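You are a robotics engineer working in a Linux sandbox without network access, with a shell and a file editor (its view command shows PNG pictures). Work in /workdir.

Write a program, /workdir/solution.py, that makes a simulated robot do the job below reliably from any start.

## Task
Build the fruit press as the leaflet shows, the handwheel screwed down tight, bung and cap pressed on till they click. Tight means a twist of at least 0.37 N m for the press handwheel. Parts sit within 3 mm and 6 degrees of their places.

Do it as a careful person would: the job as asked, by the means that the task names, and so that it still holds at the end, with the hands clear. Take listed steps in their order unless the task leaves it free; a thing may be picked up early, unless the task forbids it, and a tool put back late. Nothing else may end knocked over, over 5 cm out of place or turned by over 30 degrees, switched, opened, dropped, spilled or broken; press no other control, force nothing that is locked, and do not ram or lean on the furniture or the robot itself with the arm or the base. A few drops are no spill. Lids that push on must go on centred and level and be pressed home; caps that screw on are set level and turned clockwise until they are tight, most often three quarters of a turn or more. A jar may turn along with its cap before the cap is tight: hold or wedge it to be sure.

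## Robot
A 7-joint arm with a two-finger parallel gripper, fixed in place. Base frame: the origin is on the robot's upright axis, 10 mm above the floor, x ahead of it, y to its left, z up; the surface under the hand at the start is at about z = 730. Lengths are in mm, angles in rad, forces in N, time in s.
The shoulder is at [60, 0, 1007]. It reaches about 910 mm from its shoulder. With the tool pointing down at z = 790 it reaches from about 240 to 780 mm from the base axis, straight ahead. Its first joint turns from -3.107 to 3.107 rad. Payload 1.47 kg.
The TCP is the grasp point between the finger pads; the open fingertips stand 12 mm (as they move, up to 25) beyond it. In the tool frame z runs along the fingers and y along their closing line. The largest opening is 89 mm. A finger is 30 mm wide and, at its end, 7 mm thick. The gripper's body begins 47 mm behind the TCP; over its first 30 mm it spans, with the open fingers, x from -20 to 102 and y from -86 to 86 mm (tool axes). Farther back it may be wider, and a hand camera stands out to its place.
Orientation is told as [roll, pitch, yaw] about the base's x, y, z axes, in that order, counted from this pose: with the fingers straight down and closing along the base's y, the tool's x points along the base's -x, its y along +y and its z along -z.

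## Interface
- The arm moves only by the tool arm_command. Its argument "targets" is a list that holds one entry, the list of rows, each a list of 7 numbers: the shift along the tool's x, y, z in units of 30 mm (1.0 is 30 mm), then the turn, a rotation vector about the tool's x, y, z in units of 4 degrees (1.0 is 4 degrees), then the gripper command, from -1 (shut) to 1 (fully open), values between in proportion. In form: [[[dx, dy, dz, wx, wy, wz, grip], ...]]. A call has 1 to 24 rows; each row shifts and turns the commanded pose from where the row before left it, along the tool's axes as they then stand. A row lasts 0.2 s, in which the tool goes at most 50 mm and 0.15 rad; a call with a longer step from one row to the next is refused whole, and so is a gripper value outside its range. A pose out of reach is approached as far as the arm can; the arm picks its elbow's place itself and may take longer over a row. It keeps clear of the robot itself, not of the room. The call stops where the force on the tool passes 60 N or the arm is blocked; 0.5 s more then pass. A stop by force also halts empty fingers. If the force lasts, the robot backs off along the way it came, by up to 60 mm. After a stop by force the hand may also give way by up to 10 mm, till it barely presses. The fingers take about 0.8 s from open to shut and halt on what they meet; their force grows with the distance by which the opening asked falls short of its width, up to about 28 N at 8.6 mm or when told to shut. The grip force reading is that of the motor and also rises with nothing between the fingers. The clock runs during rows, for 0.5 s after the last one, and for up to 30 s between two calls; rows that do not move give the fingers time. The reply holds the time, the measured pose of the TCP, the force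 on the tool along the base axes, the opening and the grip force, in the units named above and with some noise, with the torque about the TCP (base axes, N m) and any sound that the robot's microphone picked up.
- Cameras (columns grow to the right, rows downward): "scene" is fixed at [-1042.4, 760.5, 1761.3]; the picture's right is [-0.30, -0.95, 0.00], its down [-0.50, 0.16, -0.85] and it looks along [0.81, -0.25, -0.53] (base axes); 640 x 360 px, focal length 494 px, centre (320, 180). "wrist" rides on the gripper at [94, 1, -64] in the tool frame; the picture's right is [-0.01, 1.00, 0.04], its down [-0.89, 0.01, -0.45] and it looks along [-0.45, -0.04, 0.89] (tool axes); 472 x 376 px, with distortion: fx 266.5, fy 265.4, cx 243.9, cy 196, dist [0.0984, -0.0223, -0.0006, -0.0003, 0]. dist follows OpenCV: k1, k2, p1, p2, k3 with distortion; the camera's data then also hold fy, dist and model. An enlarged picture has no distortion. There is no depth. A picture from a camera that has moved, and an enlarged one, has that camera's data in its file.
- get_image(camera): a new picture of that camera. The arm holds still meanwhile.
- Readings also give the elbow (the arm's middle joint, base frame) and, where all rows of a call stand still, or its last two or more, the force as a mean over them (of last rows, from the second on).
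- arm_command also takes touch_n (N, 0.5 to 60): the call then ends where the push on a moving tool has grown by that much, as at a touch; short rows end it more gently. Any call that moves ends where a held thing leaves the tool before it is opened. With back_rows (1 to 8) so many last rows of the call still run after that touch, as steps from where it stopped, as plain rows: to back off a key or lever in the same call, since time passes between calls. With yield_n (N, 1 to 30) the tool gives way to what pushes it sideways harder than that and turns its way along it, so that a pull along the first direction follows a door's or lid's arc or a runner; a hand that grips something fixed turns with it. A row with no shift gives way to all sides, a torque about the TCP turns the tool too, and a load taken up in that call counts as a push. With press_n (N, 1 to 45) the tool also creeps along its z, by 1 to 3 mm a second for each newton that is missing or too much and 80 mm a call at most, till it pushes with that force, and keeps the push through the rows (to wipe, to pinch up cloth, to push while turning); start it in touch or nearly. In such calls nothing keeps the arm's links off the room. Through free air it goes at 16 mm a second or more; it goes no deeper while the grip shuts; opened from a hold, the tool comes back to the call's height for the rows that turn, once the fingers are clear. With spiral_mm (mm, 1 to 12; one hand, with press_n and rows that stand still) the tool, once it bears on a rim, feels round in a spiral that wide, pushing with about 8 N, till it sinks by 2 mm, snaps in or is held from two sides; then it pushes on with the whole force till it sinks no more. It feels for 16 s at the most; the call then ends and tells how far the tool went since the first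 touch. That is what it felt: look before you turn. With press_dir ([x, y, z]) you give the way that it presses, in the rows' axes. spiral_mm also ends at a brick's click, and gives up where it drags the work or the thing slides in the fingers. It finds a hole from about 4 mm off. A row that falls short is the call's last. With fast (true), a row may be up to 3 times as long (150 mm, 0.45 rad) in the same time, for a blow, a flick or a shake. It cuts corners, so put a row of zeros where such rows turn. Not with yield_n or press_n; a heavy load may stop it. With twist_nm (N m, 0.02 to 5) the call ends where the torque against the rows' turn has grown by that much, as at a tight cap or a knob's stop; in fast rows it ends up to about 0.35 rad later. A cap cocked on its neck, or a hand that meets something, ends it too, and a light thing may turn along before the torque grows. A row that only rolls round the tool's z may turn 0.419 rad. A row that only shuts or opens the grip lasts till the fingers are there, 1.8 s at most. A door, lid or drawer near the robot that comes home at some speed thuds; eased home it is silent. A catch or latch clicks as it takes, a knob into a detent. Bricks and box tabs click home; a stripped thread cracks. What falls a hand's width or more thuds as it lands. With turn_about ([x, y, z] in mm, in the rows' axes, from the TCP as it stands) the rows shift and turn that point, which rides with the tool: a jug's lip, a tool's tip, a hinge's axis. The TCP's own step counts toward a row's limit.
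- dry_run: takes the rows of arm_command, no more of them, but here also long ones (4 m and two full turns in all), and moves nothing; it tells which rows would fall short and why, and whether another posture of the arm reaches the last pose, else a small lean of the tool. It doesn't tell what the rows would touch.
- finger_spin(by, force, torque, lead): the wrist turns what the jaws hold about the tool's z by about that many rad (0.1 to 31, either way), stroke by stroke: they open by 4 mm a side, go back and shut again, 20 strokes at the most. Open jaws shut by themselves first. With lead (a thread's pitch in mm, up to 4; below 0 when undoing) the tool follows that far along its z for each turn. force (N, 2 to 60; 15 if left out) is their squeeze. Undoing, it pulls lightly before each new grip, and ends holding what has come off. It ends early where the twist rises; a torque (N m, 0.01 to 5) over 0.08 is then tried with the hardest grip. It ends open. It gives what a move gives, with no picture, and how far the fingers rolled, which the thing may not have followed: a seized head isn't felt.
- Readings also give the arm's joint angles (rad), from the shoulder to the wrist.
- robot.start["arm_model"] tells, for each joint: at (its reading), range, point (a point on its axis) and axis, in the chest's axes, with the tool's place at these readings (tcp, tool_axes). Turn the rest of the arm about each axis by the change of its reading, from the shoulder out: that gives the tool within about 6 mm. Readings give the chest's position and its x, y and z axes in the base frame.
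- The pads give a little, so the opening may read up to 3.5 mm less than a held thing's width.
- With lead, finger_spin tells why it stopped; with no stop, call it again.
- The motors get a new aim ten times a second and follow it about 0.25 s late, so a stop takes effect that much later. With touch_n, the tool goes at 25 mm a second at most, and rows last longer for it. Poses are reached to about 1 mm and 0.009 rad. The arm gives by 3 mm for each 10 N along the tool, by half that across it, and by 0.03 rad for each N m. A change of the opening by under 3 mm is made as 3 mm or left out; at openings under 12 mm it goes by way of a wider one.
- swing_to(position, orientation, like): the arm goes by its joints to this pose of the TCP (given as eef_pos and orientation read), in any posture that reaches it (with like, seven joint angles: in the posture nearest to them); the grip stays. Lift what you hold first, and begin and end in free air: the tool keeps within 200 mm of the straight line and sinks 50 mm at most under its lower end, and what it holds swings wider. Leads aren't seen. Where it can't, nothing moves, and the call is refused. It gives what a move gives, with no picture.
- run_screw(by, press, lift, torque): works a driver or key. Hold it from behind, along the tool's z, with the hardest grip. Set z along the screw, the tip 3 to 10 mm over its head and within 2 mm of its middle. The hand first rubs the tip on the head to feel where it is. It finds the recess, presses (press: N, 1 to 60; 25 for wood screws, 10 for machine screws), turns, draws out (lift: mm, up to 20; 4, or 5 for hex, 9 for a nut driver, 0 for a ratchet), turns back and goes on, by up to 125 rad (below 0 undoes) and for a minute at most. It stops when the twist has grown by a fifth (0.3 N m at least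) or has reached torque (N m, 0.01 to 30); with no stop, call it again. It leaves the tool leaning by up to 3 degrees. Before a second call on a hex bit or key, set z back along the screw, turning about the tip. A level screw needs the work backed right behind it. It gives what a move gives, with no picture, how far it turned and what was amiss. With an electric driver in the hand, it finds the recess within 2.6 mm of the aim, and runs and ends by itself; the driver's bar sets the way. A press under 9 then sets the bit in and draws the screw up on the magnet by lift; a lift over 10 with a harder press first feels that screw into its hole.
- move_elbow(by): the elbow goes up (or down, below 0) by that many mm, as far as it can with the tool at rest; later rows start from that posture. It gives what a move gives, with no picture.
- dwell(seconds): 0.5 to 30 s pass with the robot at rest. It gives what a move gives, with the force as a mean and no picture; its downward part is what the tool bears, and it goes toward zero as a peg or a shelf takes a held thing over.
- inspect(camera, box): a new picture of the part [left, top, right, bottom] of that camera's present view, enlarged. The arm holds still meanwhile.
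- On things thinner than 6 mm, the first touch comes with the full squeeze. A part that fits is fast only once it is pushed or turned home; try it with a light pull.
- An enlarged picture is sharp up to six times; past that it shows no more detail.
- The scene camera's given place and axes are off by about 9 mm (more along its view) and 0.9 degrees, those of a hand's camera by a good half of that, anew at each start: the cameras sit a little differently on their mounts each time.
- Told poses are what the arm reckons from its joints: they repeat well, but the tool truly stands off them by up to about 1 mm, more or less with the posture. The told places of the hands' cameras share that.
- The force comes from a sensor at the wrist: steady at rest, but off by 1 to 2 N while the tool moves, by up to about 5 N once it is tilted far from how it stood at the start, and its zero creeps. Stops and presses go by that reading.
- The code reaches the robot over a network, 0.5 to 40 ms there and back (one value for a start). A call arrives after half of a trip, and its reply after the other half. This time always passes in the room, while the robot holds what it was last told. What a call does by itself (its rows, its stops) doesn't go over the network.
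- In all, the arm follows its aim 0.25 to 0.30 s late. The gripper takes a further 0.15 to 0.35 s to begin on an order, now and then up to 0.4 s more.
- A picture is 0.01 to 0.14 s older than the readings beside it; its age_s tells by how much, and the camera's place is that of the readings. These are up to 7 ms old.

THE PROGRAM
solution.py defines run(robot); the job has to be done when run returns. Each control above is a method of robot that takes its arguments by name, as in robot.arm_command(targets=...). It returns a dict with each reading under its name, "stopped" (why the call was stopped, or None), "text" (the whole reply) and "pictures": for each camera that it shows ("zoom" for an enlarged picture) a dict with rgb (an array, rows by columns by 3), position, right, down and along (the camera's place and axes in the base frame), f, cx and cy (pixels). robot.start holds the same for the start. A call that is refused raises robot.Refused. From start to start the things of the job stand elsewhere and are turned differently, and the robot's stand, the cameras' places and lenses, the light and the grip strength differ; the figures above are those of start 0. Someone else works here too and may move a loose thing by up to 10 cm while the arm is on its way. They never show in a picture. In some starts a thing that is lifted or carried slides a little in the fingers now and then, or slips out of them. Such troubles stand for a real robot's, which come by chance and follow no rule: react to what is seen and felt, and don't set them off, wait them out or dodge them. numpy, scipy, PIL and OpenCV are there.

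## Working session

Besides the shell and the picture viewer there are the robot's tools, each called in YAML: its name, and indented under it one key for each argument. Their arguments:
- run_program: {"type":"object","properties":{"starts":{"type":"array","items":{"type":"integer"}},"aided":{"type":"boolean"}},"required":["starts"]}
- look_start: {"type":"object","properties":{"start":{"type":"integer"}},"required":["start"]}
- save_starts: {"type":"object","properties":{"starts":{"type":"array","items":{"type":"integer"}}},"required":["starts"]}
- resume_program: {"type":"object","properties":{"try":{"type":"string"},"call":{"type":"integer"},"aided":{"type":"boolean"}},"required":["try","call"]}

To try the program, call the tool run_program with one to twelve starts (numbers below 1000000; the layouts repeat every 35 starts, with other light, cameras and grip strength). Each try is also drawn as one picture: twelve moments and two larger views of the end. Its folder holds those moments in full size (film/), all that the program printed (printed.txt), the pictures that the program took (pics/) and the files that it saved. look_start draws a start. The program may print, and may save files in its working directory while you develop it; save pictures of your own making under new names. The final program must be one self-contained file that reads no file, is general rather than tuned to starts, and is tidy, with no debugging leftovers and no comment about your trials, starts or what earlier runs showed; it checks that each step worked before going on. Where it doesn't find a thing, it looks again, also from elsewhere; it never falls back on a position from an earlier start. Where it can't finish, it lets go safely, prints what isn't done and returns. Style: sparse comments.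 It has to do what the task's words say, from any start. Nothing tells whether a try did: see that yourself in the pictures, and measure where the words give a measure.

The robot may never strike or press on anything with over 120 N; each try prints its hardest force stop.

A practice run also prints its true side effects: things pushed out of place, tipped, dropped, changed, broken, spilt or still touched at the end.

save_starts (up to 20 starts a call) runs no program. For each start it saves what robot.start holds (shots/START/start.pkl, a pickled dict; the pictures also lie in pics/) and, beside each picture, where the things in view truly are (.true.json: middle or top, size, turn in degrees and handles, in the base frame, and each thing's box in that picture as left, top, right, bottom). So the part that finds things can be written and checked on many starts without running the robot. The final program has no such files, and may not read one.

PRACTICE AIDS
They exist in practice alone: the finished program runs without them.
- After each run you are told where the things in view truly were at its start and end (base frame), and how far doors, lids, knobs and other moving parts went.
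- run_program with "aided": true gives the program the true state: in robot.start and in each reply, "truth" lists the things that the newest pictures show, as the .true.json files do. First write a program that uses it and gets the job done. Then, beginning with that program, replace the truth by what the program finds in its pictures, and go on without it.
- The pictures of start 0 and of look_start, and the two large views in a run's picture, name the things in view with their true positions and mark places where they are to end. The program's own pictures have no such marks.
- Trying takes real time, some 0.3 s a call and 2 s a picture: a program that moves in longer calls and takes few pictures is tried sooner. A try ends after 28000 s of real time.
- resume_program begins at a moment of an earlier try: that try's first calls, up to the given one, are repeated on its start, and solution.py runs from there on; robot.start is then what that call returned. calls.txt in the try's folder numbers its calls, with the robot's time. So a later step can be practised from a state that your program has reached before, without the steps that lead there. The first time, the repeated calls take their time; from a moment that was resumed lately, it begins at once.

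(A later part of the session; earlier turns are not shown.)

```bash
cd /workdir/dev/src; cat d_solids.py e_find.py ef_clues.py
```

```text
class Box:
    def __init__(self, low, high):
        self.middle = (np.array(low, float) + high) / 2
        self.half = abs(self.middle - low)

    def corners(self, grow=0.0):
        return self.middle + (self.half + grow) * CORNERS

    def distance(self, points):
        d = abs(points - self.middle) - self.half
        return np.linalg.norm(d.clip(0), axis=-1) + d.max(-1).clip(None, 0)

    def surface(self, spacing):
        steps = [np.linspace(-1, 1, int(2 * half / spacing) + 2) for half in self.half]
        lattice = np.array(list(itertools.product(*steps)))
        return self.middle + self.half * lattice[abs(lattice).max(1) == 1]

    def edges(self, eye, spacing):
        """Rows of point and direction along the edges."""
        rows = []
        for axis, along in enumerate(np.eye(3)):
            starts = self.corners()[CORNERS[:, axis] < 0]
            length = 2 * self.half[axis]
            points = (starts[:, None] + fractions(length, spacing) * length * along).reshape(-1, 3)
            rows.append(np.hstack([points, 0 * points + along]))
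        return np.vstack(rows)


class Tube:
    def __init__(self, outer, inner, bottom, top):
        self.outer, self.inner, self.bottom, self.top = outer, inner, bottom, top

    def distance(self, points):
        r, z = np.hypot(points[..., 0], points[..., 1]), points[..., 2]
        across = np.maximum(r - self.outer, self.inner - r) if self.inner else r - self.outer
        along = np.maximum(z - self.top, self.bottom - z)
        return np.hypot(across.clip(0), along.clip(0)) + np.maximum(across, along).clip(None, 0)

    def edges(self, eye, spacing):
        rows = []
        for r, z in itertools.product({self.outer, self.inner} - {0}, (self.bottom, self.top)):
            a = 2 * np.pi * fractions(2 * np.pi * r, spacing)[:, 0]
            rows.append(np.c_[r * heading(a) + z * UP, heading(a + np.pi / 2)])
        if np.hypot(*eye[:2]) > self.outer:
            z = self.bottom + (self.top - self.bottom) * fractions(self.top - self.bottom, spacing)
            for side in (-1, 1):
                a = np.arctan2(eye[1], eye[0]) + side * np.arccos(self.outer / np.hypot(*eye[:2]))
                rows.append(np.c_[self.outer * heading(a) + z * UP, 0 * z + UP])
        return np.vstack(rows)


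class Copies:
    """A solid put at a pose, and repeated evenly round the z axis."""

    def __init__(self, solid, pose=Pose(), count=1):
        self.solid, self.pose, self.count = solid, pose, count

    def distance(self, points):
        if self.count > 1:
            angle = wrap(np.arctan2(points[..., 1], points[..., 0]) * self.count) / self.count
            points = np.hypot(points[..., :1], points[..., 1:2]) * heading(angle) + points * UP
        return self.solid.distance(self.pose.inv() @ points)

    def edges(self, eye, spacing):
        rows = []
        for k in range(self.count):
            pose = Pose(R=yawed(2 * np.pi * k / self.count)) @ self.pose
            own = self.solid.edges(pose.inv() @ eye, spacing)
            rows.append(np.c_[pose @ own[:, :3], own[:, 3:] @ pose.R.T])
        return np.vstack(rows)


def fractions(length, spacing):
    n = int(length / spacing) + 1
    return (np.arange(n)[:, None] + 0.5) / n


# Shapes at the kit's nominal size; the true size is measured on the base.
FLOOR, SOCKET_TOP, DRAIN_TOP, HOOP_SEAT, STAVE_TOP, SPINDLE_TOP = 33.0, 47.0, 42.7, 105.5, 123.0, 188.0
SOCKET_RADIUS, DRAIN_RADIUS = 57.0, 84.0
RACK_SLOTS = [np.array([x, y, 6.0]) for x in (-84, -42, 0, 42, 84) for y in (-32, 32)]
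STAVE = Box([-4.7, -13.7, 0.3], [4.7, 13.7, 89.7])
RACK = Box([-105, -64, 0], [105, 64, 20])
SHAPES = {
    "base": [Tube(106.6, 100.7, 28, 51.5), Tube(103, 0, 29, FLOOR), Tube(6, 0, 30, 186.6), Tube(4.6, 0, 180, SPINDLE_TOP),
             Copies(Tube(11.1, 8.55, 30, DRAIN_TOP), Pose([DRAIN_RADIUS, 0, 0])),
             *[Copies(Box([x0, y0, 30], [x1, y1, SOCKET_TOP]), count=10) for x0, x1, y0, y1 in
               ((62.8, 67.2, -8.7, 8.7), (47, 51.4, -8.7, 8.7), (53, 61, 14.9, 17.3), (53, 61, -17.3, -14.9))]],
    "bung": [Tube(10.35, 0, 9, 36), Tube(8, 0, 1.2, 38), Tube(6.8, 0, 0, 5)],
    "drain grid": [Tube(43.5, 9, 0, 2.6), Tube(11.8, 7, 0, 16)],
    "stave": [STAVE],
    "hoop": [Tube(65.5, 54.7, 17.5, 20.5), Tube(69, 65, 0, 18)],
    "pressing plate": [Tube(48, 12, 0, 13), Tube(17.4, 6.7, 0, 60)],
    "block": [Tube(25.7, 6.8, 0, 20)],
    "thrust ring": [Tube(17, 6.6, 0, 8)],
    "handwheel": [Tube(14.6, 6.3, 2, 17), *[Copies(knob, Pose([21.5, 0, 0]), 6) for knob in
                                            (Tube(6.6, 0, 2.6, 15.4), Tube(4.4, 0, 0, 18))]],
    "cap": [Tube(10.8, 6.5, 0, 16.5), Tube(9.5, 0, 10, 18.8), Tube(1, 0, 12, 20)],
    "rack": [RACK],
    "full rack": [RACK, *[Copies(STAVE, Pose(slot)) for slot in RACK_SLOTS]],
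    "leaflet": [Copies(Box([0, -240, 0], [5, 240, 340]), Pose(R=turn([0, 29 * DEG, 0]))), Box([100, -230, 0], [230, 230, 170])],
}


class Thing:
    def __init__(self, kind, pose, size):
        self.kind, self.pose, self.size = kind, pose, size
        self.solids = SHAPES[kind]
        self.frame = np.vstack([solid.edges(UP, 6.0)[:, :3] for solid in self.solids])
        self.bounds = Box(self.frame.min(0), self.frame.max(0))
        self.mapped = None, None, None
        self.faint, self.missed = False, []

    def copy(self, pose=None):
        return Thing(self.kind, pose or self.pose, self.size)

    def end_for_end(self):
        return self.turned_to(yawed(np.pi) @ self.pose.R)

    def at(self, points):
        return self.pose @ (self.size * np.asarray(points, float))

    @property
    def middle(self):
        return self.at(self.bounds.middle)

    @property
    def lying(self):
        return bool(self.pose.tilt > 0.6)

    @property
    def radius(self):
        return self.size * np.linalg.norm(self.frame - self.bounds.middle, axis=1).max()

    @property
    def lowest(self):
        return self.at(self.frame)[:, 2].min()

    @property
    def probes(self):
        """A few points on the edges, about the middle."""
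        return np.float32(self.size * (np.random.default_rng(0).permutation(self.frame)[:40] - self.bounds.middle))

    def turned_to(self, axes):
        return self.copy(Pose(self.middle, axes) @ Pose(-self.size * self.bounds.middle))

    def distance(self, points):
        own = self.pose.inv() @ points / self.size
        return self.size * np.min([solid.distance(own) for solid in self.solids], axis=0)

    def outline(self, eye, spacing, others=()):
        """Points and directions of the edges that show from eye."""
        own_eye = self.pose.inv() @ eye / self.size
        edges = np.vstack([solid.edges(own_eye, spacing) for solid in self.solids])
        points, along = self.at(edges[:, :3]), edges[:, 3:] @ self.pose.R.T
        rays = unit(eye - points)
        shows = np.linalg.norm(np.cross(along, rays), axis=1) > 0.3
        for thing in (self, *others):
            nearest = ((thing.middle - points) * rays).sum(1)
            miss = np.linalg.norm(points + nearest[:, None] * rays - thing.middle, axis=1)
            chord = np.sqrt((thing.radius ** 2 - miss ** 2).clip(0))
            way = (nearest - chord).clip(0)
            for k in range(30):
                live = np.flatnonzero(shows & (way < nearest + chord))
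                if not len(live):
                    break
                gap = thing.distance(points[live] + way[live, None] * rays[live])
                shows[live] = gap > -0.1
                way[live] += np.maximum(gap + 0.3, 0.7 + 0.25 * k)
        return points[shows], along[shows]

    def heights(self):
        """The corner and the heights of a map of the thing from above, in cells of 1 mm."""
        if self.mapped[0] is not self.pose:
            points = self.at(self.frame)
            low, high = points.min(0), points.max(0)
            grid = level_grid((low - 20).round(), high + 20, 1.0, high[2])
            probes = grid.reshape(-1, 3)
            live = np.arange(len(probes))
            while len(live):
                gap = self.distance(probes[live])
                probes[live, 2] -= gap.clip(0)
                probes[live[probes[live, 2] < low[2]], 2] = 0
                live = live[(gap > 0.4) & (probes[live, 2] > 0)]
            self.mapped = self.pose, grid[0, 0, :2].astype(int), grid[..., 2].astype(np.float32)
        return self.mapped[1:]


def gap(things, points):
    return min((thing.distance(points).min() for thing in things), default=np.inf)


def fingertip(opening):
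    """How far the fingertips stand beyond the TCP."""
    return float(np.interp(opening, [25, 50, 70, 89], [25.5, 23.3, 19.3, 12.9]))


def finger_solids(opening):
    tip, y = fingertip(opening), opening / 2
    parts = ((15, y, y + 7, tip - 18, tip), (16, y, y + 13, tip - 62, tip - 15),
             (17, y * 0.7, y + 26, tip - 75, tip - 42))
    return [Box([-x, side * y0, z0], [x, side * y1, z1]) for x, y0, y1, z0, z1 in parts for side in (-1, 1)]


@functools.lru_cache(None)
def hand_cloud(opening):
    """Points on the fingers, the gripper's body and the flange."""
    body = [Box([-21, -50, -46], [21, 50, -80]), Box([-38, -53, -100], [38, 53, -150]),
            Box([-58, -35, -73], [-20, 35, -118]), Box([-17, -opening / 2 - 40, -40], [17, opening / 2 + 40, -85]),
            Box([-48, -48, -150], [48, 48, -290])]
    return np.vstack([box.surface(4) for box in finger_solids(opening)] + [box.surface(9) for box in body])
def edge_directions(tone):
    """Cosine and sine of twice the edges' angle, fading where there is no edge."""
    gx, gy = cv2.Sobel(tone, -1, 1, 0) / 4, cv2.Sobel(tone, -1, 0, 1) / 4
    xx, yy, xy = (np.einsum("ijk,ijk->ij", a, b) for a, b in ((gx, gx), (gy, gy), (gx, gy)))
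    energy = np.maximum(xx + yy, 0.5 * cv2.dilate(xx + yy, None)) + 0.015
    return (xx - yy) / energy, 2 * xy / energy


class EdgeMap:
    """Edge directions on level planes over a patch of the table, fused from many views."""

    def __init__(self, views, low, high, table, pitch=1.5):
        self.grid, self.pitch, self.levels = level_grid(low, high, pitch, table), pitch, {}
        self.views, self.windows = views, []
        for view in views:
            seen = view.sample(self.grid[::8, ::8])[1] | view.sample(self.grid[::8, ::8] + 100 * UP)[1]
            x, y, w, h = 8 * np.array(cv2.boundingRect(seen.astype(np.uint8)))
            if min(w, h) > 8:
                self.windows.append((view, np.s_[y:y + h, x:x + w]))

    def level(self, z):
        """Doubled edge angles as two channels, then the colour as three."""
        if z not in self.levels:
            total = np.zeros(self.grid.shape[:2] + (6,), np.float32)
            for view, window in self.windows:
                tone, usable = view.sample(self.grid[window] + z * UP)
                usable = cv2.erode(usable.astype(np.float32), None)
                total[window] += usable[..., None] * np.dstack([*edge_directions(tone), tone, usable])
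            self.levels[z] = total[..., :5] / np.maximum(total[..., 5:], min(len(self.windows), 1.4) or 1)
        return self.levels[z]

    def tint(self, colour, width):
        """From 0 to 1, how far patches up to that width stand out toward a colour."""
        kernel = np.ones((int(width / self.pitch),) * 2, np.uint8)
        image = blur(self.level(12)[..., 2:] @ colour, 3 / self.pitch)
        ground = cv2.morphologyEx(image, cv2.MORPH_OPEN, kernel)
        usual = np.median([np.median(view.packed[::8, ::8] @ colour) for view in self.views]) / TONE_STEPS
        excess = image - ground - (ground - usual - 0.4).clip(0)
        return blur(excess, width / self.pitch / 14).clip(0, 1) ** 2

    def correlate(self, image, points, weights):
        cells = points[:, :2] / self.pitch
        half = int(abs(cells).max()) + 2
        x, y = (cells.round().astype(int) + half).T
        result = []
        for channel, weight in zip(cv2.split(image), weights):
            kernel = np.zeros((2 * half + 1,) * 2, np.float32)
            np.add.at(kernel, (y, x), weight)
            result.append(cv2.filter2D(channel, -1, kernel, borderType=cv2.BORDER_CONSTANT))
        return result

    def match(self, points, along):
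        """For each cell, how well an outline round the origin fits when shifted there."""
        doubled = 2 * np.arctan2(along[:, 0], -along[:, 1])
        heights, score = 3 * (points[:, 2] / 3).round(), 0
        for z in np.unique(heights):
            here = heights == z
            if here.mean() > 0.04:
                weights = np.cos(doubled[here]), np.sin(doubled[here])
                score = score + sum(self.correlate(self.level(z)[..., :2], points[here], weights))
        return score / len(points)

    def candidates(self, model, yaws, count, weight=1.0):
        """The best places and their scores for a thing that rests as the model does."""
        points, along = model.outline(1e4 * UP, self.pitch)
        best, best_yaw = np.zeros(self.grid.shape[:2]), 0
        for yaw in yaws:
            score = self.match(points @ yawed(-yaw), along @ yawed(-yaw)) * weight
            best, best_yaw = np.maximum(best, score), np.where(score > best, yaw, best_yaw)
        found = []
        for _ in range(count):
            _, score, _, (x, y) = cv2.minMaxLoc(best)
            found.append((score, Thing(model.kind, Pose(self.grid[y, x], yawed(best_yaw[y, x])) @ model.pose, model.size)))
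            cv2.circle(best, (x, y), int(15 / self.pitch), 0, -1)
        return found


def edge_profiles(thing, view, reach, others):
    """Colour steps across the thing's outline, and how shift, turn and growth move that outline."""
    points, along = thing.outline(view.camera.p, 0.7 if thing.kind == "stave" else np.clip(thing.radius / 30, 1, 2.5), others)
    rays = unit(points - view.camera.p)
    across = unit(np.cross(rays, along))
    line = points[:, None] + np.linspace(-1.2, 1.2, 49)[:, None] * reach * across[:, None]
    if not len(points):
        return np.zeros((0, 41)), np.zeros((0, 7))
    tones, usable = zip(*[view.sample(line + step * along[:, None]) for step in (-0.8, -0.4, 0, 0.4, 0.8)])
    tone = cv2.GaussianBlur(np.mean(tones, 0), (7, 1), 1.2)
    lag = int(np.clip(round(10 / reach), 1, 4))
    steps = np.linalg.norm(np.roll(tone, lag, 1) - np.roll(tone, -lag, 1), axis=2)[:, 4:-4]
    arm = points - thing.pose.p
    motion = np.c_[across, np.cross(arm, across), (arm * across).sum(1)]
    keep = np.all(usable, axis=(0, 2))
    return steps[keep], motion[keep]


def fit(thing, views, freedom, reaches=(4, 2, 1.5), others=()):
    """Moves thing onto its edges in the views, and returns the share of its outline that shows.

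    The rows of freedom are likely changes: shift, turn about the thing's origin and growth.
    """
    views = [view for view in views if view.sample(thing.at(thing.frame)[None])[1].mean() > 0.1]
    if not views:
        return 0.0
    done, support = np.zeros(len(freedom)), 0.0
    random = np.random.default_rng(0)
    for reach in reaches:
        steps, motion = map(np.vstack, zip(*[edge_profiles(thing, view, reach, others) for view in views]))
        if len(steps) < 12:
            return 0.0
        slope, rows, pitch = motion @ freedom.T, np.arange(len(steps)), reach / 20
        merit = steps / (steps.max(1, keepdims=True) + 0.08)
        merit = np.pad(merit - merit.mean(1, keepdims=True), ((0, 0), (1, 1)))
        spread = np.linalg.cholesky(np.linalg.inv(slope.T @ slope / len(slope) * (4 / reach) ** 2 + np.eye(len(done))))
        some, x = rows[::len(rows) // 700 + 1], np.zeros(len(done))
        for scale in (1, 0.5, 0.2):
            trials = np.vstack([x, x + scale * random.normal(size=(500, len(x))) @ spread.T])
            cells = (slope[some] @ trials.T / pitch + 21.5).clip(0, 42).astype(int)
            x = trials[np.argmax(merit[some[:, None], cells].mean(0) - 0.002 * ((trials + done) ** 2).sum(1))]
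        left, middle, right = steps[:, :-2], steps[:, 1:-1], steps[:, 2:]
        places = pitch * (np.arange(-19, 20) + (right - left) / np.maximum(4 * middle - 2 * (left + right), 1e-6))
        peaks = ((middle > left) & (middle >= right)) * middle / (0.5 * middle.max(1, keepdims=True) + 0.5 * middle + 0.05)
        for _ in range(6):
            near = peaks / (1 + ((places - (slope @ x)[:, None]) / (0.3 * reach)) ** 2) ** 2
            pick = near.argmax(1)
            weighted = slope.T * near[rows, pick] * 200 / len(rows)
            x = np.linalg.solve(weighted @ slope + np.eye(len(x)), weighted @ places[rows, pick] - done)
        change, done, support = x @ freedom, done + x, near[rows, pick].mean()
        thing.pose = Pose(thing.pose.p + change[:3], turn(change[3:6]) @ thing.pose.R)
        thing.size *= 1 + change[6]
    return support


def freedom(level=0.0, height=0.0, tilt=0.0, yaw=0.0, growth=0.0):
    rows = np.diag([level, level, height, tilt, tilt, yaw, growth])
    return rows[rows.any(1)]
class Clues:
    """The edges in some views, sorted into eight directions, for finding a part in any pose."""

    def __init__(self, views, known, table):
        self.views, self.known, self.table, self.maps = views, known, table, []
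        for view in views:
            cosine, sine = edge_directions(np.float32(view.packed) / TONE_STEPS)
            self.maps.append(np.float32([(cosine * c + sine * s).clip(0) ** 2 * view.clear
                                         for c, s, _ in heading(np.arange(8) * np.pi / 4)]))

    def rub_out_known(self):
        for view, maps in zip(self.views, self.maps):
            explained = np.zeros(maps.shape, np.uint8)
            for thing in self.known:
                direction, y, x = self.cells(view, *self.in_camera(thing, view))
                explained[(direction + [[-1], [0], [1]]) % 8, y, x] = 1
            maps *= [1 - cv2.dilate(mask, None, iterations=2) for mask in explained]

    def in_camera(self, thing, view):
        points, along = thing.outline(view.camera.p, 2.0, [other for other in self.known if other is not thing])
        return (view.camera.inv() @ points).T, (along @ view.camera.R).T

    @staticmethod
    def cells(view, points, along):
        """Direction, row and column of edges that are given by their coordinates in the camera's frame."""
        u, v = points[:2] / points[2].clip(1)
        direction = np.arctan2(along[0] - u * along[2], v * along[2] - along[1]) * (8 / np.pi) + 8.5
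        x, y = ((w * view.f + float(middle + 0.5)).clip(0, size - 1).astype(np.int32)
                for w, middle, size in zip((u, v), view.centre, view.clear.shape[::-1]))
        return direction.astype(np.int32) & 7, y, x

    def spread(self, pixels):
        """The maps with each edge felt that far off, less what is usual thereabouts."""
        result = [maps.copy() for maps in self.maps]
        for maps in result:
            for image, _ in itertools.product(maps, range(pixels)):
                np.maximum(image, cv2.dilate(image, None) * 0.5 ** (1 / pixels), out=image)
            maps -= 0.6 * blur(maps.mean(0), 6)
        return result

    def score(self, thing):
        """How much of a thing's outline shows."""
        values, whole = [], 0
        for view, maps in zip(self.views, self.spread(1)):
            direction, y, x = self.cells(view, *self.in_camera(thing, view))
            values += list(maps[direction, y, x][view.clear[y, x] > 0])
            whole += len(thing.outline(view.camera.p, 2.0)[0])
        return sum(values) / max(len(values), 0.6 * whole)

    def scores(self, model, middles, axes, spread):
        """Rough scores of many poses at once."""
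        directions, outlines = outline_bank(model.kind)
        total = 0
        for view, maps in zip(self.views, spread):
            nearest = (np.einsum("ni,nij->nj", np.float32(view.camera.p - middles), axes) @ directions.T).argmax(1)
            points, along = np.split((np.float32(view.camera.R.T) @ axes @ outlines[nearest]).transpose(1, 0, 2), 2, 2)
            points = points * float(model.size) + np.float32(view.camera.inv() @ middles).T[..., None]
            total += maps[self.cells(view, points, along)].mean(1)
        lowest = middles[:, 2] + (axes[:, 2] @ model.probes.T).min(1)
        return total / len(self.views) - 0.02 * (self.table - 2 - lowest).clip(0)

    def search(self, model, middles, axes):
        """Breeds the best of many poses, and returns the thing at a few distinct ones."""
        random = np.random.default_rng(0)
        for pixels, kept in ((6, 1000), (5, 400), (4, 200), (3, 100), (2, 50), (2, 25), (1, 4)):
            spread = self.spread(pixels)
            order = np.argsort(-np.concatenate([self.scores(model, middles[k:k + 2000], axes[k:k + 2000], spread)
                                                for k in range(0, len(axes), 2000)]))
            niches = np.c_[middles / 6, axes[:, :, 2] * 3], middles / 40
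            best = np.concatenate([order[np.sort(np.unique(cells[order].round(), axis=0, return_index=True)[1])[:count]]
                                   for cells, count in zip(niches, (kept, kept // 4 + 2))])
            if pixels == 1:
                return [model.copy(Pose(middles[k], np.float64(axes[k])) @ Pose(-model.size * model.bounds.middle)) for k in set(best)]
            parents = np.repeat(best, 30000 // len(best))
            steps = random.normal(size=(2, len(parents), 3)) * random.uniform(0, pixels, (len(parents), 1))
            middles = middles[parents] + steps[0] * [1, 1, 2]
            axes = np.float32(Rotation.from_rotvec(steps[1] * 2 / model.radius).as_matrix()) @ axes[parents]


def strew(model, rests, centre, radius, relief, count=300000):
    """Middles and axes of random poses on the relief, many of them as the thing likes to rest."""
    random = np.random.default_rng(0)
    tilts = Rotation.from_rotvec(random.normal(size=(count, 3)) * random.choice([0, 0, 0.2, 0.5, 2], (count, 1)))
    yaws = Rotation.from_rotvec(random.uniform(0, 2 * np.pi, (count, 1)) * UP)
    axes = np.float32((tilts * yaws).as_matrix() @ random.choice(rests, count))
    middles = centre + heading(random.uniform(0, 2 * np.pi, count)) * radius * random.random((count, 1)) ** 0.7
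    for k in range(0, count, 5000):
        points = model.probes @ axes[k:k + 5000].transpose(0, 2, 1) + middles[k:k + 5000, None]
        middles[k:k + 5000, 2] += (relief.at(points) - points[..., 2]).max(1) - 1
    return middles, axes


@functools.lru_cache(None)
def outline_bank(kind):
    """Directions of sight, and for each a few points of the outline about the thing's middle, then their directions."""
    model, directions, outlines = Thing(kind, Pose(), 1.0), unit(Box(-np.ones(3), np.ones(3)).surface(0.3)), []
    for direction in directions:
        points, along = model.outline(model.middle + 350 * direction, 2.0)
        picks = (fractions(31, 1)[:, 0] * len(points)).astype(int)
        outlines.append(np.vstack([points[picks] - model.middle, along[picks]]).T)
    return np.float32(directions), np.float32(outlines)
```

```bash
cd /workdir/dev/src; cat f_bench.py g_mover.py z_dbg.py
```

```text
# The colour by which a part stands out from the table, and how wide that patch is at most.
TINTS = {"pressing plate": ((12, -12, 0), 120), "block": ((12, -12, 0), 65), "thrust ring": ((0, 5, -5), 50),
         "handwheel": ((-0.4,) * 3, 70), "bung": ((-0.35,) * 3, 45), "drain grid": ((-0.8,) * 3, 22),
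         "cap": ((1.6, -1.6, 0), 36)}
SYMMETRY = {"full rack": 2, "stave": 2, "handwheel": 6}
EITHER_WAY_UP = ("stave", "block", "thrust ring", "handwheel")
UPRIGHT, INVERTED, LYING, ON_EDGE = (turn(np.multiply(v, np.pi / 2)) for v in ([0, 0, 0], [0, 2, 0], [0, 1, 0], [1, 0, 0]))
RESTS = {"bung": [LYING, UPRIGHT], "cap": [UPRIGHT, LYING, INVERTED], "stave": [LYING, ON_EDGE, UPRIGHT],
         "block": [UPRIGHT, LYING], "thrust ring": [UPRIGHT, LYING]}


class Relief:
    """The heights of everything on the table, grown by a margin."""

    def __init__(self, things, table, margin):
        maps = [thing.heights() for thing in things]
        corners = np.array([[0, 0]] + [corner + far for corner, patch in maps for far in (-1, np.add(patch.shape[::-1], 1))])
        self.low, self.high = corners.min(0), corners.max(0) + 1
        self.heights = np.full((self.high - self.low)[::-1], table + 1, np.float32)
        kernel = cv2.getStructuringElement(cv2.MORPH_ELLIPSE, (2 * abs(margin) + 1,) * 2)
        grow = cv2.dilate if margin > 0 else cv2.erode
        for corner, patch in maps:
            x, y = corner - self.low
            window = self.heights[y:y + patch.shape[0], x:x + patch.shape[1]]
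            np.maximum(window, grow(patch, kernel) + margin, out=window)

    def at(self, points):
        cells = points[..., :2].round().astype(int).clip(self.low, self.high - 1) - self.low
        return self.heights[cells[..., 1], cells[..., 0]]

    def overlap(self, points):
        """How far the points have to rise to be clear."""
        return (self.at(points) - points[:, 2]).max()


class Bench:
    """What is known to be on the table."""

    def __init__(self):
        self.table, self.size, self.base, self.extent, self.things = 740.0, 1.0, None, None, []

    def find_base(self, views, near):
        edges = EdgeMap(views, near - 140, near + 140, self.table)
        close = apart(edges.grid, near) < 25
        sizes = np.arange(0.88, 1.12, 0.01)
        scores = [edges.candidates(Thing("base", Pose(), size), [0], 1, close)[0][0] for size in sizes]
        model = Thing("base", Pose(), sizes[np.argmax(scores)])
        score, base = edges.candidates(model, np.arange(0, 360, 2) * DEG, 1, close)[0]
        print("   find_base %.2f" % score)  #dbg
        if score < 0.25:
            raise Trouble("the base was not found")
        fit(base, views, freedom(level=2, height=0.2, yaw=0.03, growth=0.01))
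        return base

    def move_base(self, change):
        """Moves the base, and what is on it."""
        for thing in [thing for thing in self.things if apart(thing.pose.p, self.base.pose.p) < 100 * self.size]:
            thing.pose = change @ thing.pose

    def all(self, kind):
        return [thing for thing in self.things if thing.kind == kind]

    def mark_extent(self, things):
        """The table surely reaches as far as the things that stand on it."""
        self.extent = cv2.convexHull(np.float32(np.vstack([thing.at(thing.frame)[:, :2] for thing in things])))

    def relief(self, margin, without=()):
        return Relief([thing for thing in self.things if thing not in without], self.table, margin)

    def room(self, grid, without):
        """How far each point of a level grid is from the nearest thing."""
        free = self.relief(1, without).at(grid) < self.table + 2
        return cv2.distanceTransform(np.uint8(free), cv2.DIST_L2, 5) * apart(grid[0, 0], grid[0, 1])

    def find_leaflet(self, views):
        """By its foot: a long step from wood to white behind the base."""
        centre = self.base.pose.p
        edges = EdgeMap(views, centre - 560, centre + 560, self.table, 3.0)
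        white = edges.level(0)[..., 2:] @ np.float32([-0.5, 0, 1.5])
        seen = cv2.erode(np.float32(white > 1), np.ones((7, 7)))
        strip = np.array([[0, y, 0] for y in range(-189, 190, 3)])
        best = -np.inf, None, None
        for yaw in azimuth(centre) + np.arange(-55, 56) * DEG:
            ahead, aside, _ = np.moveaxis((edges.grid - centre) @ yawed(yaw), 2, 0)
            taps = np.array([-7, -4, 4, 7])
            step = edges.correlate(white, taps[:, None] * heading(yaw), [np.sign(taps)])[0].clip(-1, 1) * seen
            line = edges.correlate(step, strip @ yawed(-yaw), [1 / len(strip)])[0]
            _, score, _, (x, y) = cv2.minMaxLoc(line * (abs(ahead - 215) < 110) * (abs(aside) < 200))
            if score > best[0]:
                best = score, Pose(edges.grid[y, x], yawed(yaw)), np.where(seen, step / score - 0.4, 0.01)
        _, pose, evidence = best
        along = np.arange(-300, 301, 3)
        x, y = ((pose @ (along[:, None] * [0, 1, 0]) - edges.grid[0, 0])[:, :2] / 3).round().astype(int).clip(0, len(seen) - 2).T
        total, widths = np.cumsum(evidence[y, x]), along[:, None] - along
        last, first = np.unravel_index(np.where(abs(widths - 420) < 45, total[:, None] - total, -np.inf).argmax(), widths.shape)
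        self.things.append(Thing("leaflet", pose @ Pose([0, (along[first] + along[last]) / 2, 0]), (widths[last, first] + 16) / 480))

    def spot(self, kind, edges, rest, without=()):
        """A score and the likeliest place for such a thing, where no other is known to be."""
        model = Thing(kind, Pose(R=rest), self.size)
        model.pose += -np.r_[model.middle[:2], model.lowest]
        narrow, wide = np.sort(np.ptp(model.at(model.frame)[:, :2], axis=0))
        weight = (self.room(edges.grid, without) > 0.42 * narrow) & (abs(apart(edges.grid, SHOULDER) - 580) < 370)
        if kind in TINTS:
            weight = weight * edges.tint(*TINTS[kind])
        span = 2 * np.pi / (1 if model.lying else SYMMETRY.get(kind, 360))
        found = []
        for score, thing in edges.candidates(model, np.arange(0, span, min(0.26, 16 / wide)), 3, weight):
            for twin in [thing] + model.lying * [thing.end_for_end()]:
                found.append((score * fit(twin, edges.views, freedom(level=3, yaw=0.1)), twin))
        return max(found, key=lambda entry: entry[0])

    def identify(self, thing, views, centre, radius, hints):
        """A score and the likeliest pose for a part near a centre, and the loose things there that are gone."""
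        clues = Clues(views, [other for other in self.things if other is not thing], self.table)
        gone = [other for other in clues.known if apart(other.middle, centre) < 0.7 * radius and other.radius < 80
                and other.lowest < self.table + 3 and clues.score(other) < 0.12]
        clues.known = [other for other in clues.known if other not in gone]
        clues.rub_out_known()
        ground = self.relief(0, [thing, *gone, *self.all("leaflet")])
        found = clues.search(thing, *strew(thing, RESTS.get(thing.kind, [UPRIGHT]), centre, radius, ground))
        found += [thing.copy(hint) for hint in hints]
        for seen in found:
            fit(seen, views, freedom(2, 2, 2 / seen.radius, 2 / seen.radius), (4, 2, 1.5), clues.known)
        print("   identify", ["%.2f" % clues.score(seen) for seen in found], [other.kind for other in gone])  #dbg
        return *max(((clues.score(seen), seen) for seen in found), key=lambda entry: entry[0]), gone

    def settled(self, seen, views, others):
        """The part squared up where it rests flat, with the plainest of the poses that look alike."""
        if seen.kind in EITHER_WAY_UP and seen.pose.tilt > np.pi / 2:
            seen = seen.turned_to(seen.pose.R @ INVERTED)
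        if seen.kind not in SYMMETRY:
            seen = seen.turned_to(yawed(np.arctan2(*seen.pose.R[1::-1, 2])) @ turn([0, seen.pose.tilt, 0]))
        for rest, side in itertools.product(RESTS.get(seen.kind, [UPRIGHT]), (-1, 1)):
            slope = swing(side * seen.pose.R @ rest[2], UP)
            if np.linalg.norm(slope) < 2.4 / min(seen.radius, 50):
                seen = seen.turned_to(turn(slope) @ seen.pose.R)
                on_table = seen.lowest < self.table + 3
                seen.pose += UP * (self.table - seen.lowest) * on_table
                fit(seen, views, freedom(level=1, height=1 - on_table, yaw=0.03), (2, 1.5), others)
        seen.pose += UP * max(0, self.table - seen.lowest)
        seen.pose += UP * next((lift for lift in np.arange(0, 5, 0.5) if gap(others, seen.at(seen.frame) + lift * UP) > -0.5), 0)
        return seen
BALL = unit(Box([-1, -1, -1], [1, 1, 0]).surface(0.3))


class Mover:
    """Takes the hand from place to place, clear of what is on the table."""

    def __init__(self, robot):
        self.arm = Arm(robot)
        self.camera = HandCamera(self.arm)
        self.bench = Bench()
        self.held, self.hold = None, None
        housing = self.camera.mount @ Box([-25, -22, -26], [25, 22, 4]).surface(8)
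        bracket = np.linspace([30, 0, -118], self.camera.mount @ [0, 0, -20], 8)[:, None] + CORNERS * [8, 6, 8]
        self.camera_cloud = np.vstack([housing, *bracket])

    def cloud(self, pose, *openings):
        """Points on the hand, its camera, the wrist and the near end of the forearm."""
        wrist, posture = wrist_centre(pose), upright_posture(pose)
        elbow = SHOULDER + 298 * yawed(posture[0]) @ turn([0, posture[1] + 0.177, 0]) @ UP
        joints = np.vstack([np.linspace(pose @ [0, 0, -247], wrist, 3), np.linspace(wrist, elbow, 8)[1:4]])
        hand = np.vstack([self.camera_cloud] + [hand_cloud(round(opening)) for opening in openings])
        return np.vstack([pose @ hand, *(joints[:, None] + 58 * BALL)])

    def straight_path(self, goal):
        a, b = to_arm_coordinates(self.arm.aim), to_arm_coordinates(goal)
        d = b - a
        steps = max(np.hypot(d[0] * max(a[1], b[1]), d[1]) / 30, np.linalg.norm([d[0] + d[3], d[4], d[5]]) / 0.125)
        return np.linspace(a, b, 3 * int(steps) + 4)

    def can_reach(self, goal):
        return self.arm.can_follow([within_reach(c) for c in self.straight_path(goal + 60 * UP)[3::3]] + [goal])

    def route(self, goal, openings):
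        """Poses from above here to above the goal, as low as is safe."""
        path, relief = self.straight_path(goal), self.bench.relief(12, [self.held])
        for _ in range(2):
            for c in path:
                pose = within_reach(c)
                c[2] += max(0, relief.overlap(np.vstack([self.cloud(pose, *openings), pose @ self.load()])))
        z = maximum_filter1d(path[:, 2], 7)
        path[:, 2] = np.minimum(np.maximum.accumulate(z), np.maximum.accumulate(z[::-1])[::-1])
        return [within_reach(c) for c in path[::3]]

    def rise(self, height):
        arm = self.arm
        if height > 2:
            arm.follow([within_reach(to_arm_coordinates(arm.aim + UP * height * k / 3)) for k in (1, 2, 3)], 18)

    def load(self):
        return self.hold @ (self.held.size * self.held.frame) if self.held else np.zeros((0, 3))

    def untwist(self):
        """Straightens the arm's posture, well above everything since the tool sways meanwhile."""
        arm, bench = self.arm, self.bench
        points = np.vstack([self.cloud(arm.aim, arm.width), arm.aim @ self.load()])
        print("   untwist", arm.reply["joint angles"])  #dbg
        height = arm.aim.p[2] + 50 + max(bench.relief(18, [self.held]).overlap(points), bench.table + 200 - points[:, 2].min())
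        for _ in range(3):
            try:
                self.rise(height - arm.aim.p[2])
            except OutOfReach:
                arm.lift_elbow()
        if arm.aim.p[2] > height - 50:
            arm.straighten()

    def go_neutral(self):
        """Takes up a plain posture high over the table."""
        self.untwist()
        angle = azimuth(self.arm.aim.p)
        self.go(Pose(polar(angle, 450, self.bench.table + 340), hand_axes(angle)))
        self.arm.straighten()

    def go(self, goal, opening=None):
        """Rises, crosses and comes down to the goal."""
        arm = self.arm
        if abs(arm.reply["joint angles"][2]) > 1.2 or abs(arm.reply["joint angles"][4]) > 2:
            self.untwist()
        for tries_left in (2, 1, 0):
            poses = self.route(goal, [arm.width] if opening is None else np.linspace(arm.width, opening, 3))
            try:
                self.rise(poses[0].p[2] - arm.aim.p[2])
                if opening is not None:
                    arm.grip = opening / 44.5 - 1
                arm.follow(poses[1:], 34)
                break
            except OutOfReach:
                if not tries_left:
                    raise
                self.untwist()
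        if apart(poses[-1].p, arm.aim.p) > 3:
            arm.follow(poses[-1:], 16)
        if np.linalg.norm(poses[-1].p - goal.p) > 0.3:
            arm.follow([goal], 16)

    def standpoints(self, target, distance, angles):
        """Goes to one viewpoint after another, leaving out those that are out of reach."""
        relief = self.bench.relief(12, [self.held])
        for roll, slant in angles:
            pose = within_reach(to_arm_coordinates(self.camera.standpoint(target, distance, roll, slant)))
            pose += UP * max(0, relief.overlap(self.cloud(pose, 89)))
            if self.can_reach(pose):
                self.go(pose, 89)
                yield pose

    def size_up_base(self):
        """Finds the base from the fixed camera, or else by a sweep of the hand camera."""
        rim = self.bench.table + 45
        self.arm.follow([self.arm.aim + UP * max(0, rim + 325 - self.arm.aim.p[2])])
        self.arm.straighten()
        scene = View(self.arm.robot.get_image(camera="scene")["pictures"]["scene"], Pose())
        try:
            return self.survey(reddest_disc([scene], rim))
        except Trouble:
            self.go_neutral()
            return self.survey(reddest_disc(self.scan(0.0, 80 * DEG), rim))

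    def survey(self, centre):
        """Calibrates the hand camera on the table round the base, and returns views of the whole table."""
        bench, camera = self.bench, self.camera
        behind = Pose(centre * [1, 1, 0] + bench.table * UP, yawed(azimuth(centre))) @ Pose([110, 0, 0])
        bench.things = [Thing("leaflet", behind, 1.1)]
        wide, close = [], []
        for _ in self.standpoints(centre, 380, [(2.2, 0), (1.1, 0.35), (0, 0), (0, 0.3), (-1.1, 0.35), (-2.2, 0), (-1.5, -0.35)]):
            wide.append(camera.take())
            close.append(camera.zoom(centre, 130))
        tiles = self.scan(azimuth(centre), 65 * DEG)
        camera.correction, bench.table = calibrate(wide + tiles, centre, bench.table)
        for view in close:
            view.camera = view.told @ camera.correction
        bench.base = bench.find_base(close, reddest_disc(wide, bench.table + 45))
        bench.size, bench.things = bench.base.size, [bench.base]
        bench.find_leaflet(wide + tiles)
        return tiles

    def scan(self, middle, half_angle):
        tiles = []
        left, right = np.clip([middle + half_angle, middle - half_angle], -2.1, 1.8)
        for angle in np.linspace(left, right, int((left - right) / 0.22) + 1):
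            pose = Pose(polar(angle + 0.12, 560, self.bench.table + 400), hand_axes(angle + 0.12 - np.pi / 2, 0.2))
            try:
                self.go(pose, 89)
            except OutOfReach:
                continue
            tiles += [self.camera.take((0, 0, 0.55, 0.55)), self.camera.take((0.45, 0, 1, 0.55))]
        return tiles
import pickle, time, traceback  #dbg
DUMPS = []  #dbg
def dump(tag, views, things, others=()):  #dbg
    pack = lambda ts: [(t.kind, t.pose.p, t.pose.R, t.size) for t in ts]  #dbg
    DUMPS.append(tag); pickle.dump(([dict(rgb=v.rgb, f=v.f, c=v.centre, p=v.camera.p, R=v.camera.R, clear=np.packbits(v.clear), tp=v.tool.p, tR=v.tool.R) for v in views], pack(things), pack(others)), open("d%03d_%s_%s.pkl" % (len(DUMPS), tag, things[0].kind.replace(" ", "")), "wb"))  #dbg
def save_state(b, name):  #dbg
    pickle.dump(([(t.kind, t.pose.p, t.pose.R, t.size) for t in b.bench.things], b.bench.table, b.bench.extent, b.camera.correction.p, b.camera.correction.R, b.camera.lens, b.camera.told_mount.p, b.camera.told_mount.R), open(name, "wb"))  #dbg
def load_state(robot, name):  #dbg
    T, table, extent, cp, cR, lens, mp, mR = pickle.load(open(name, "rb")); robot.start["pictures"] = {"wrist": lens}  #dbg
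    b = Builder(robot); B = b.bench; B.things = [Thing(k, Pose(p, R), s) for k, p, R, s in T]; B.base = B.things[0]; B.size = B.base.size; B.table = table; B.extent = extent  #dbg
    b.camera.correction = Pose(cp, cR); b.camera.told_mount = Pose(mp, mR); b.arm.grip = b.arm.width / 44.5 - 1; return b  #dbg
def final_report(b):  #dbg
    if b.held or not b.bench.base: return  #dbg
    c = b.seat(123).p  #dbg
    try: [dump("end", [b.camera.zoom(c, 110)], b.bench.things) for _ in b.standpoints(c, 300, [(1.6, .4), (0, 0)])]; print("END", b.seat(0).p, b.bench.size, b.bench.base.pose.yaw / DEG)  #dbg
    except Trouble as t: print("report", t)  #dbg
```

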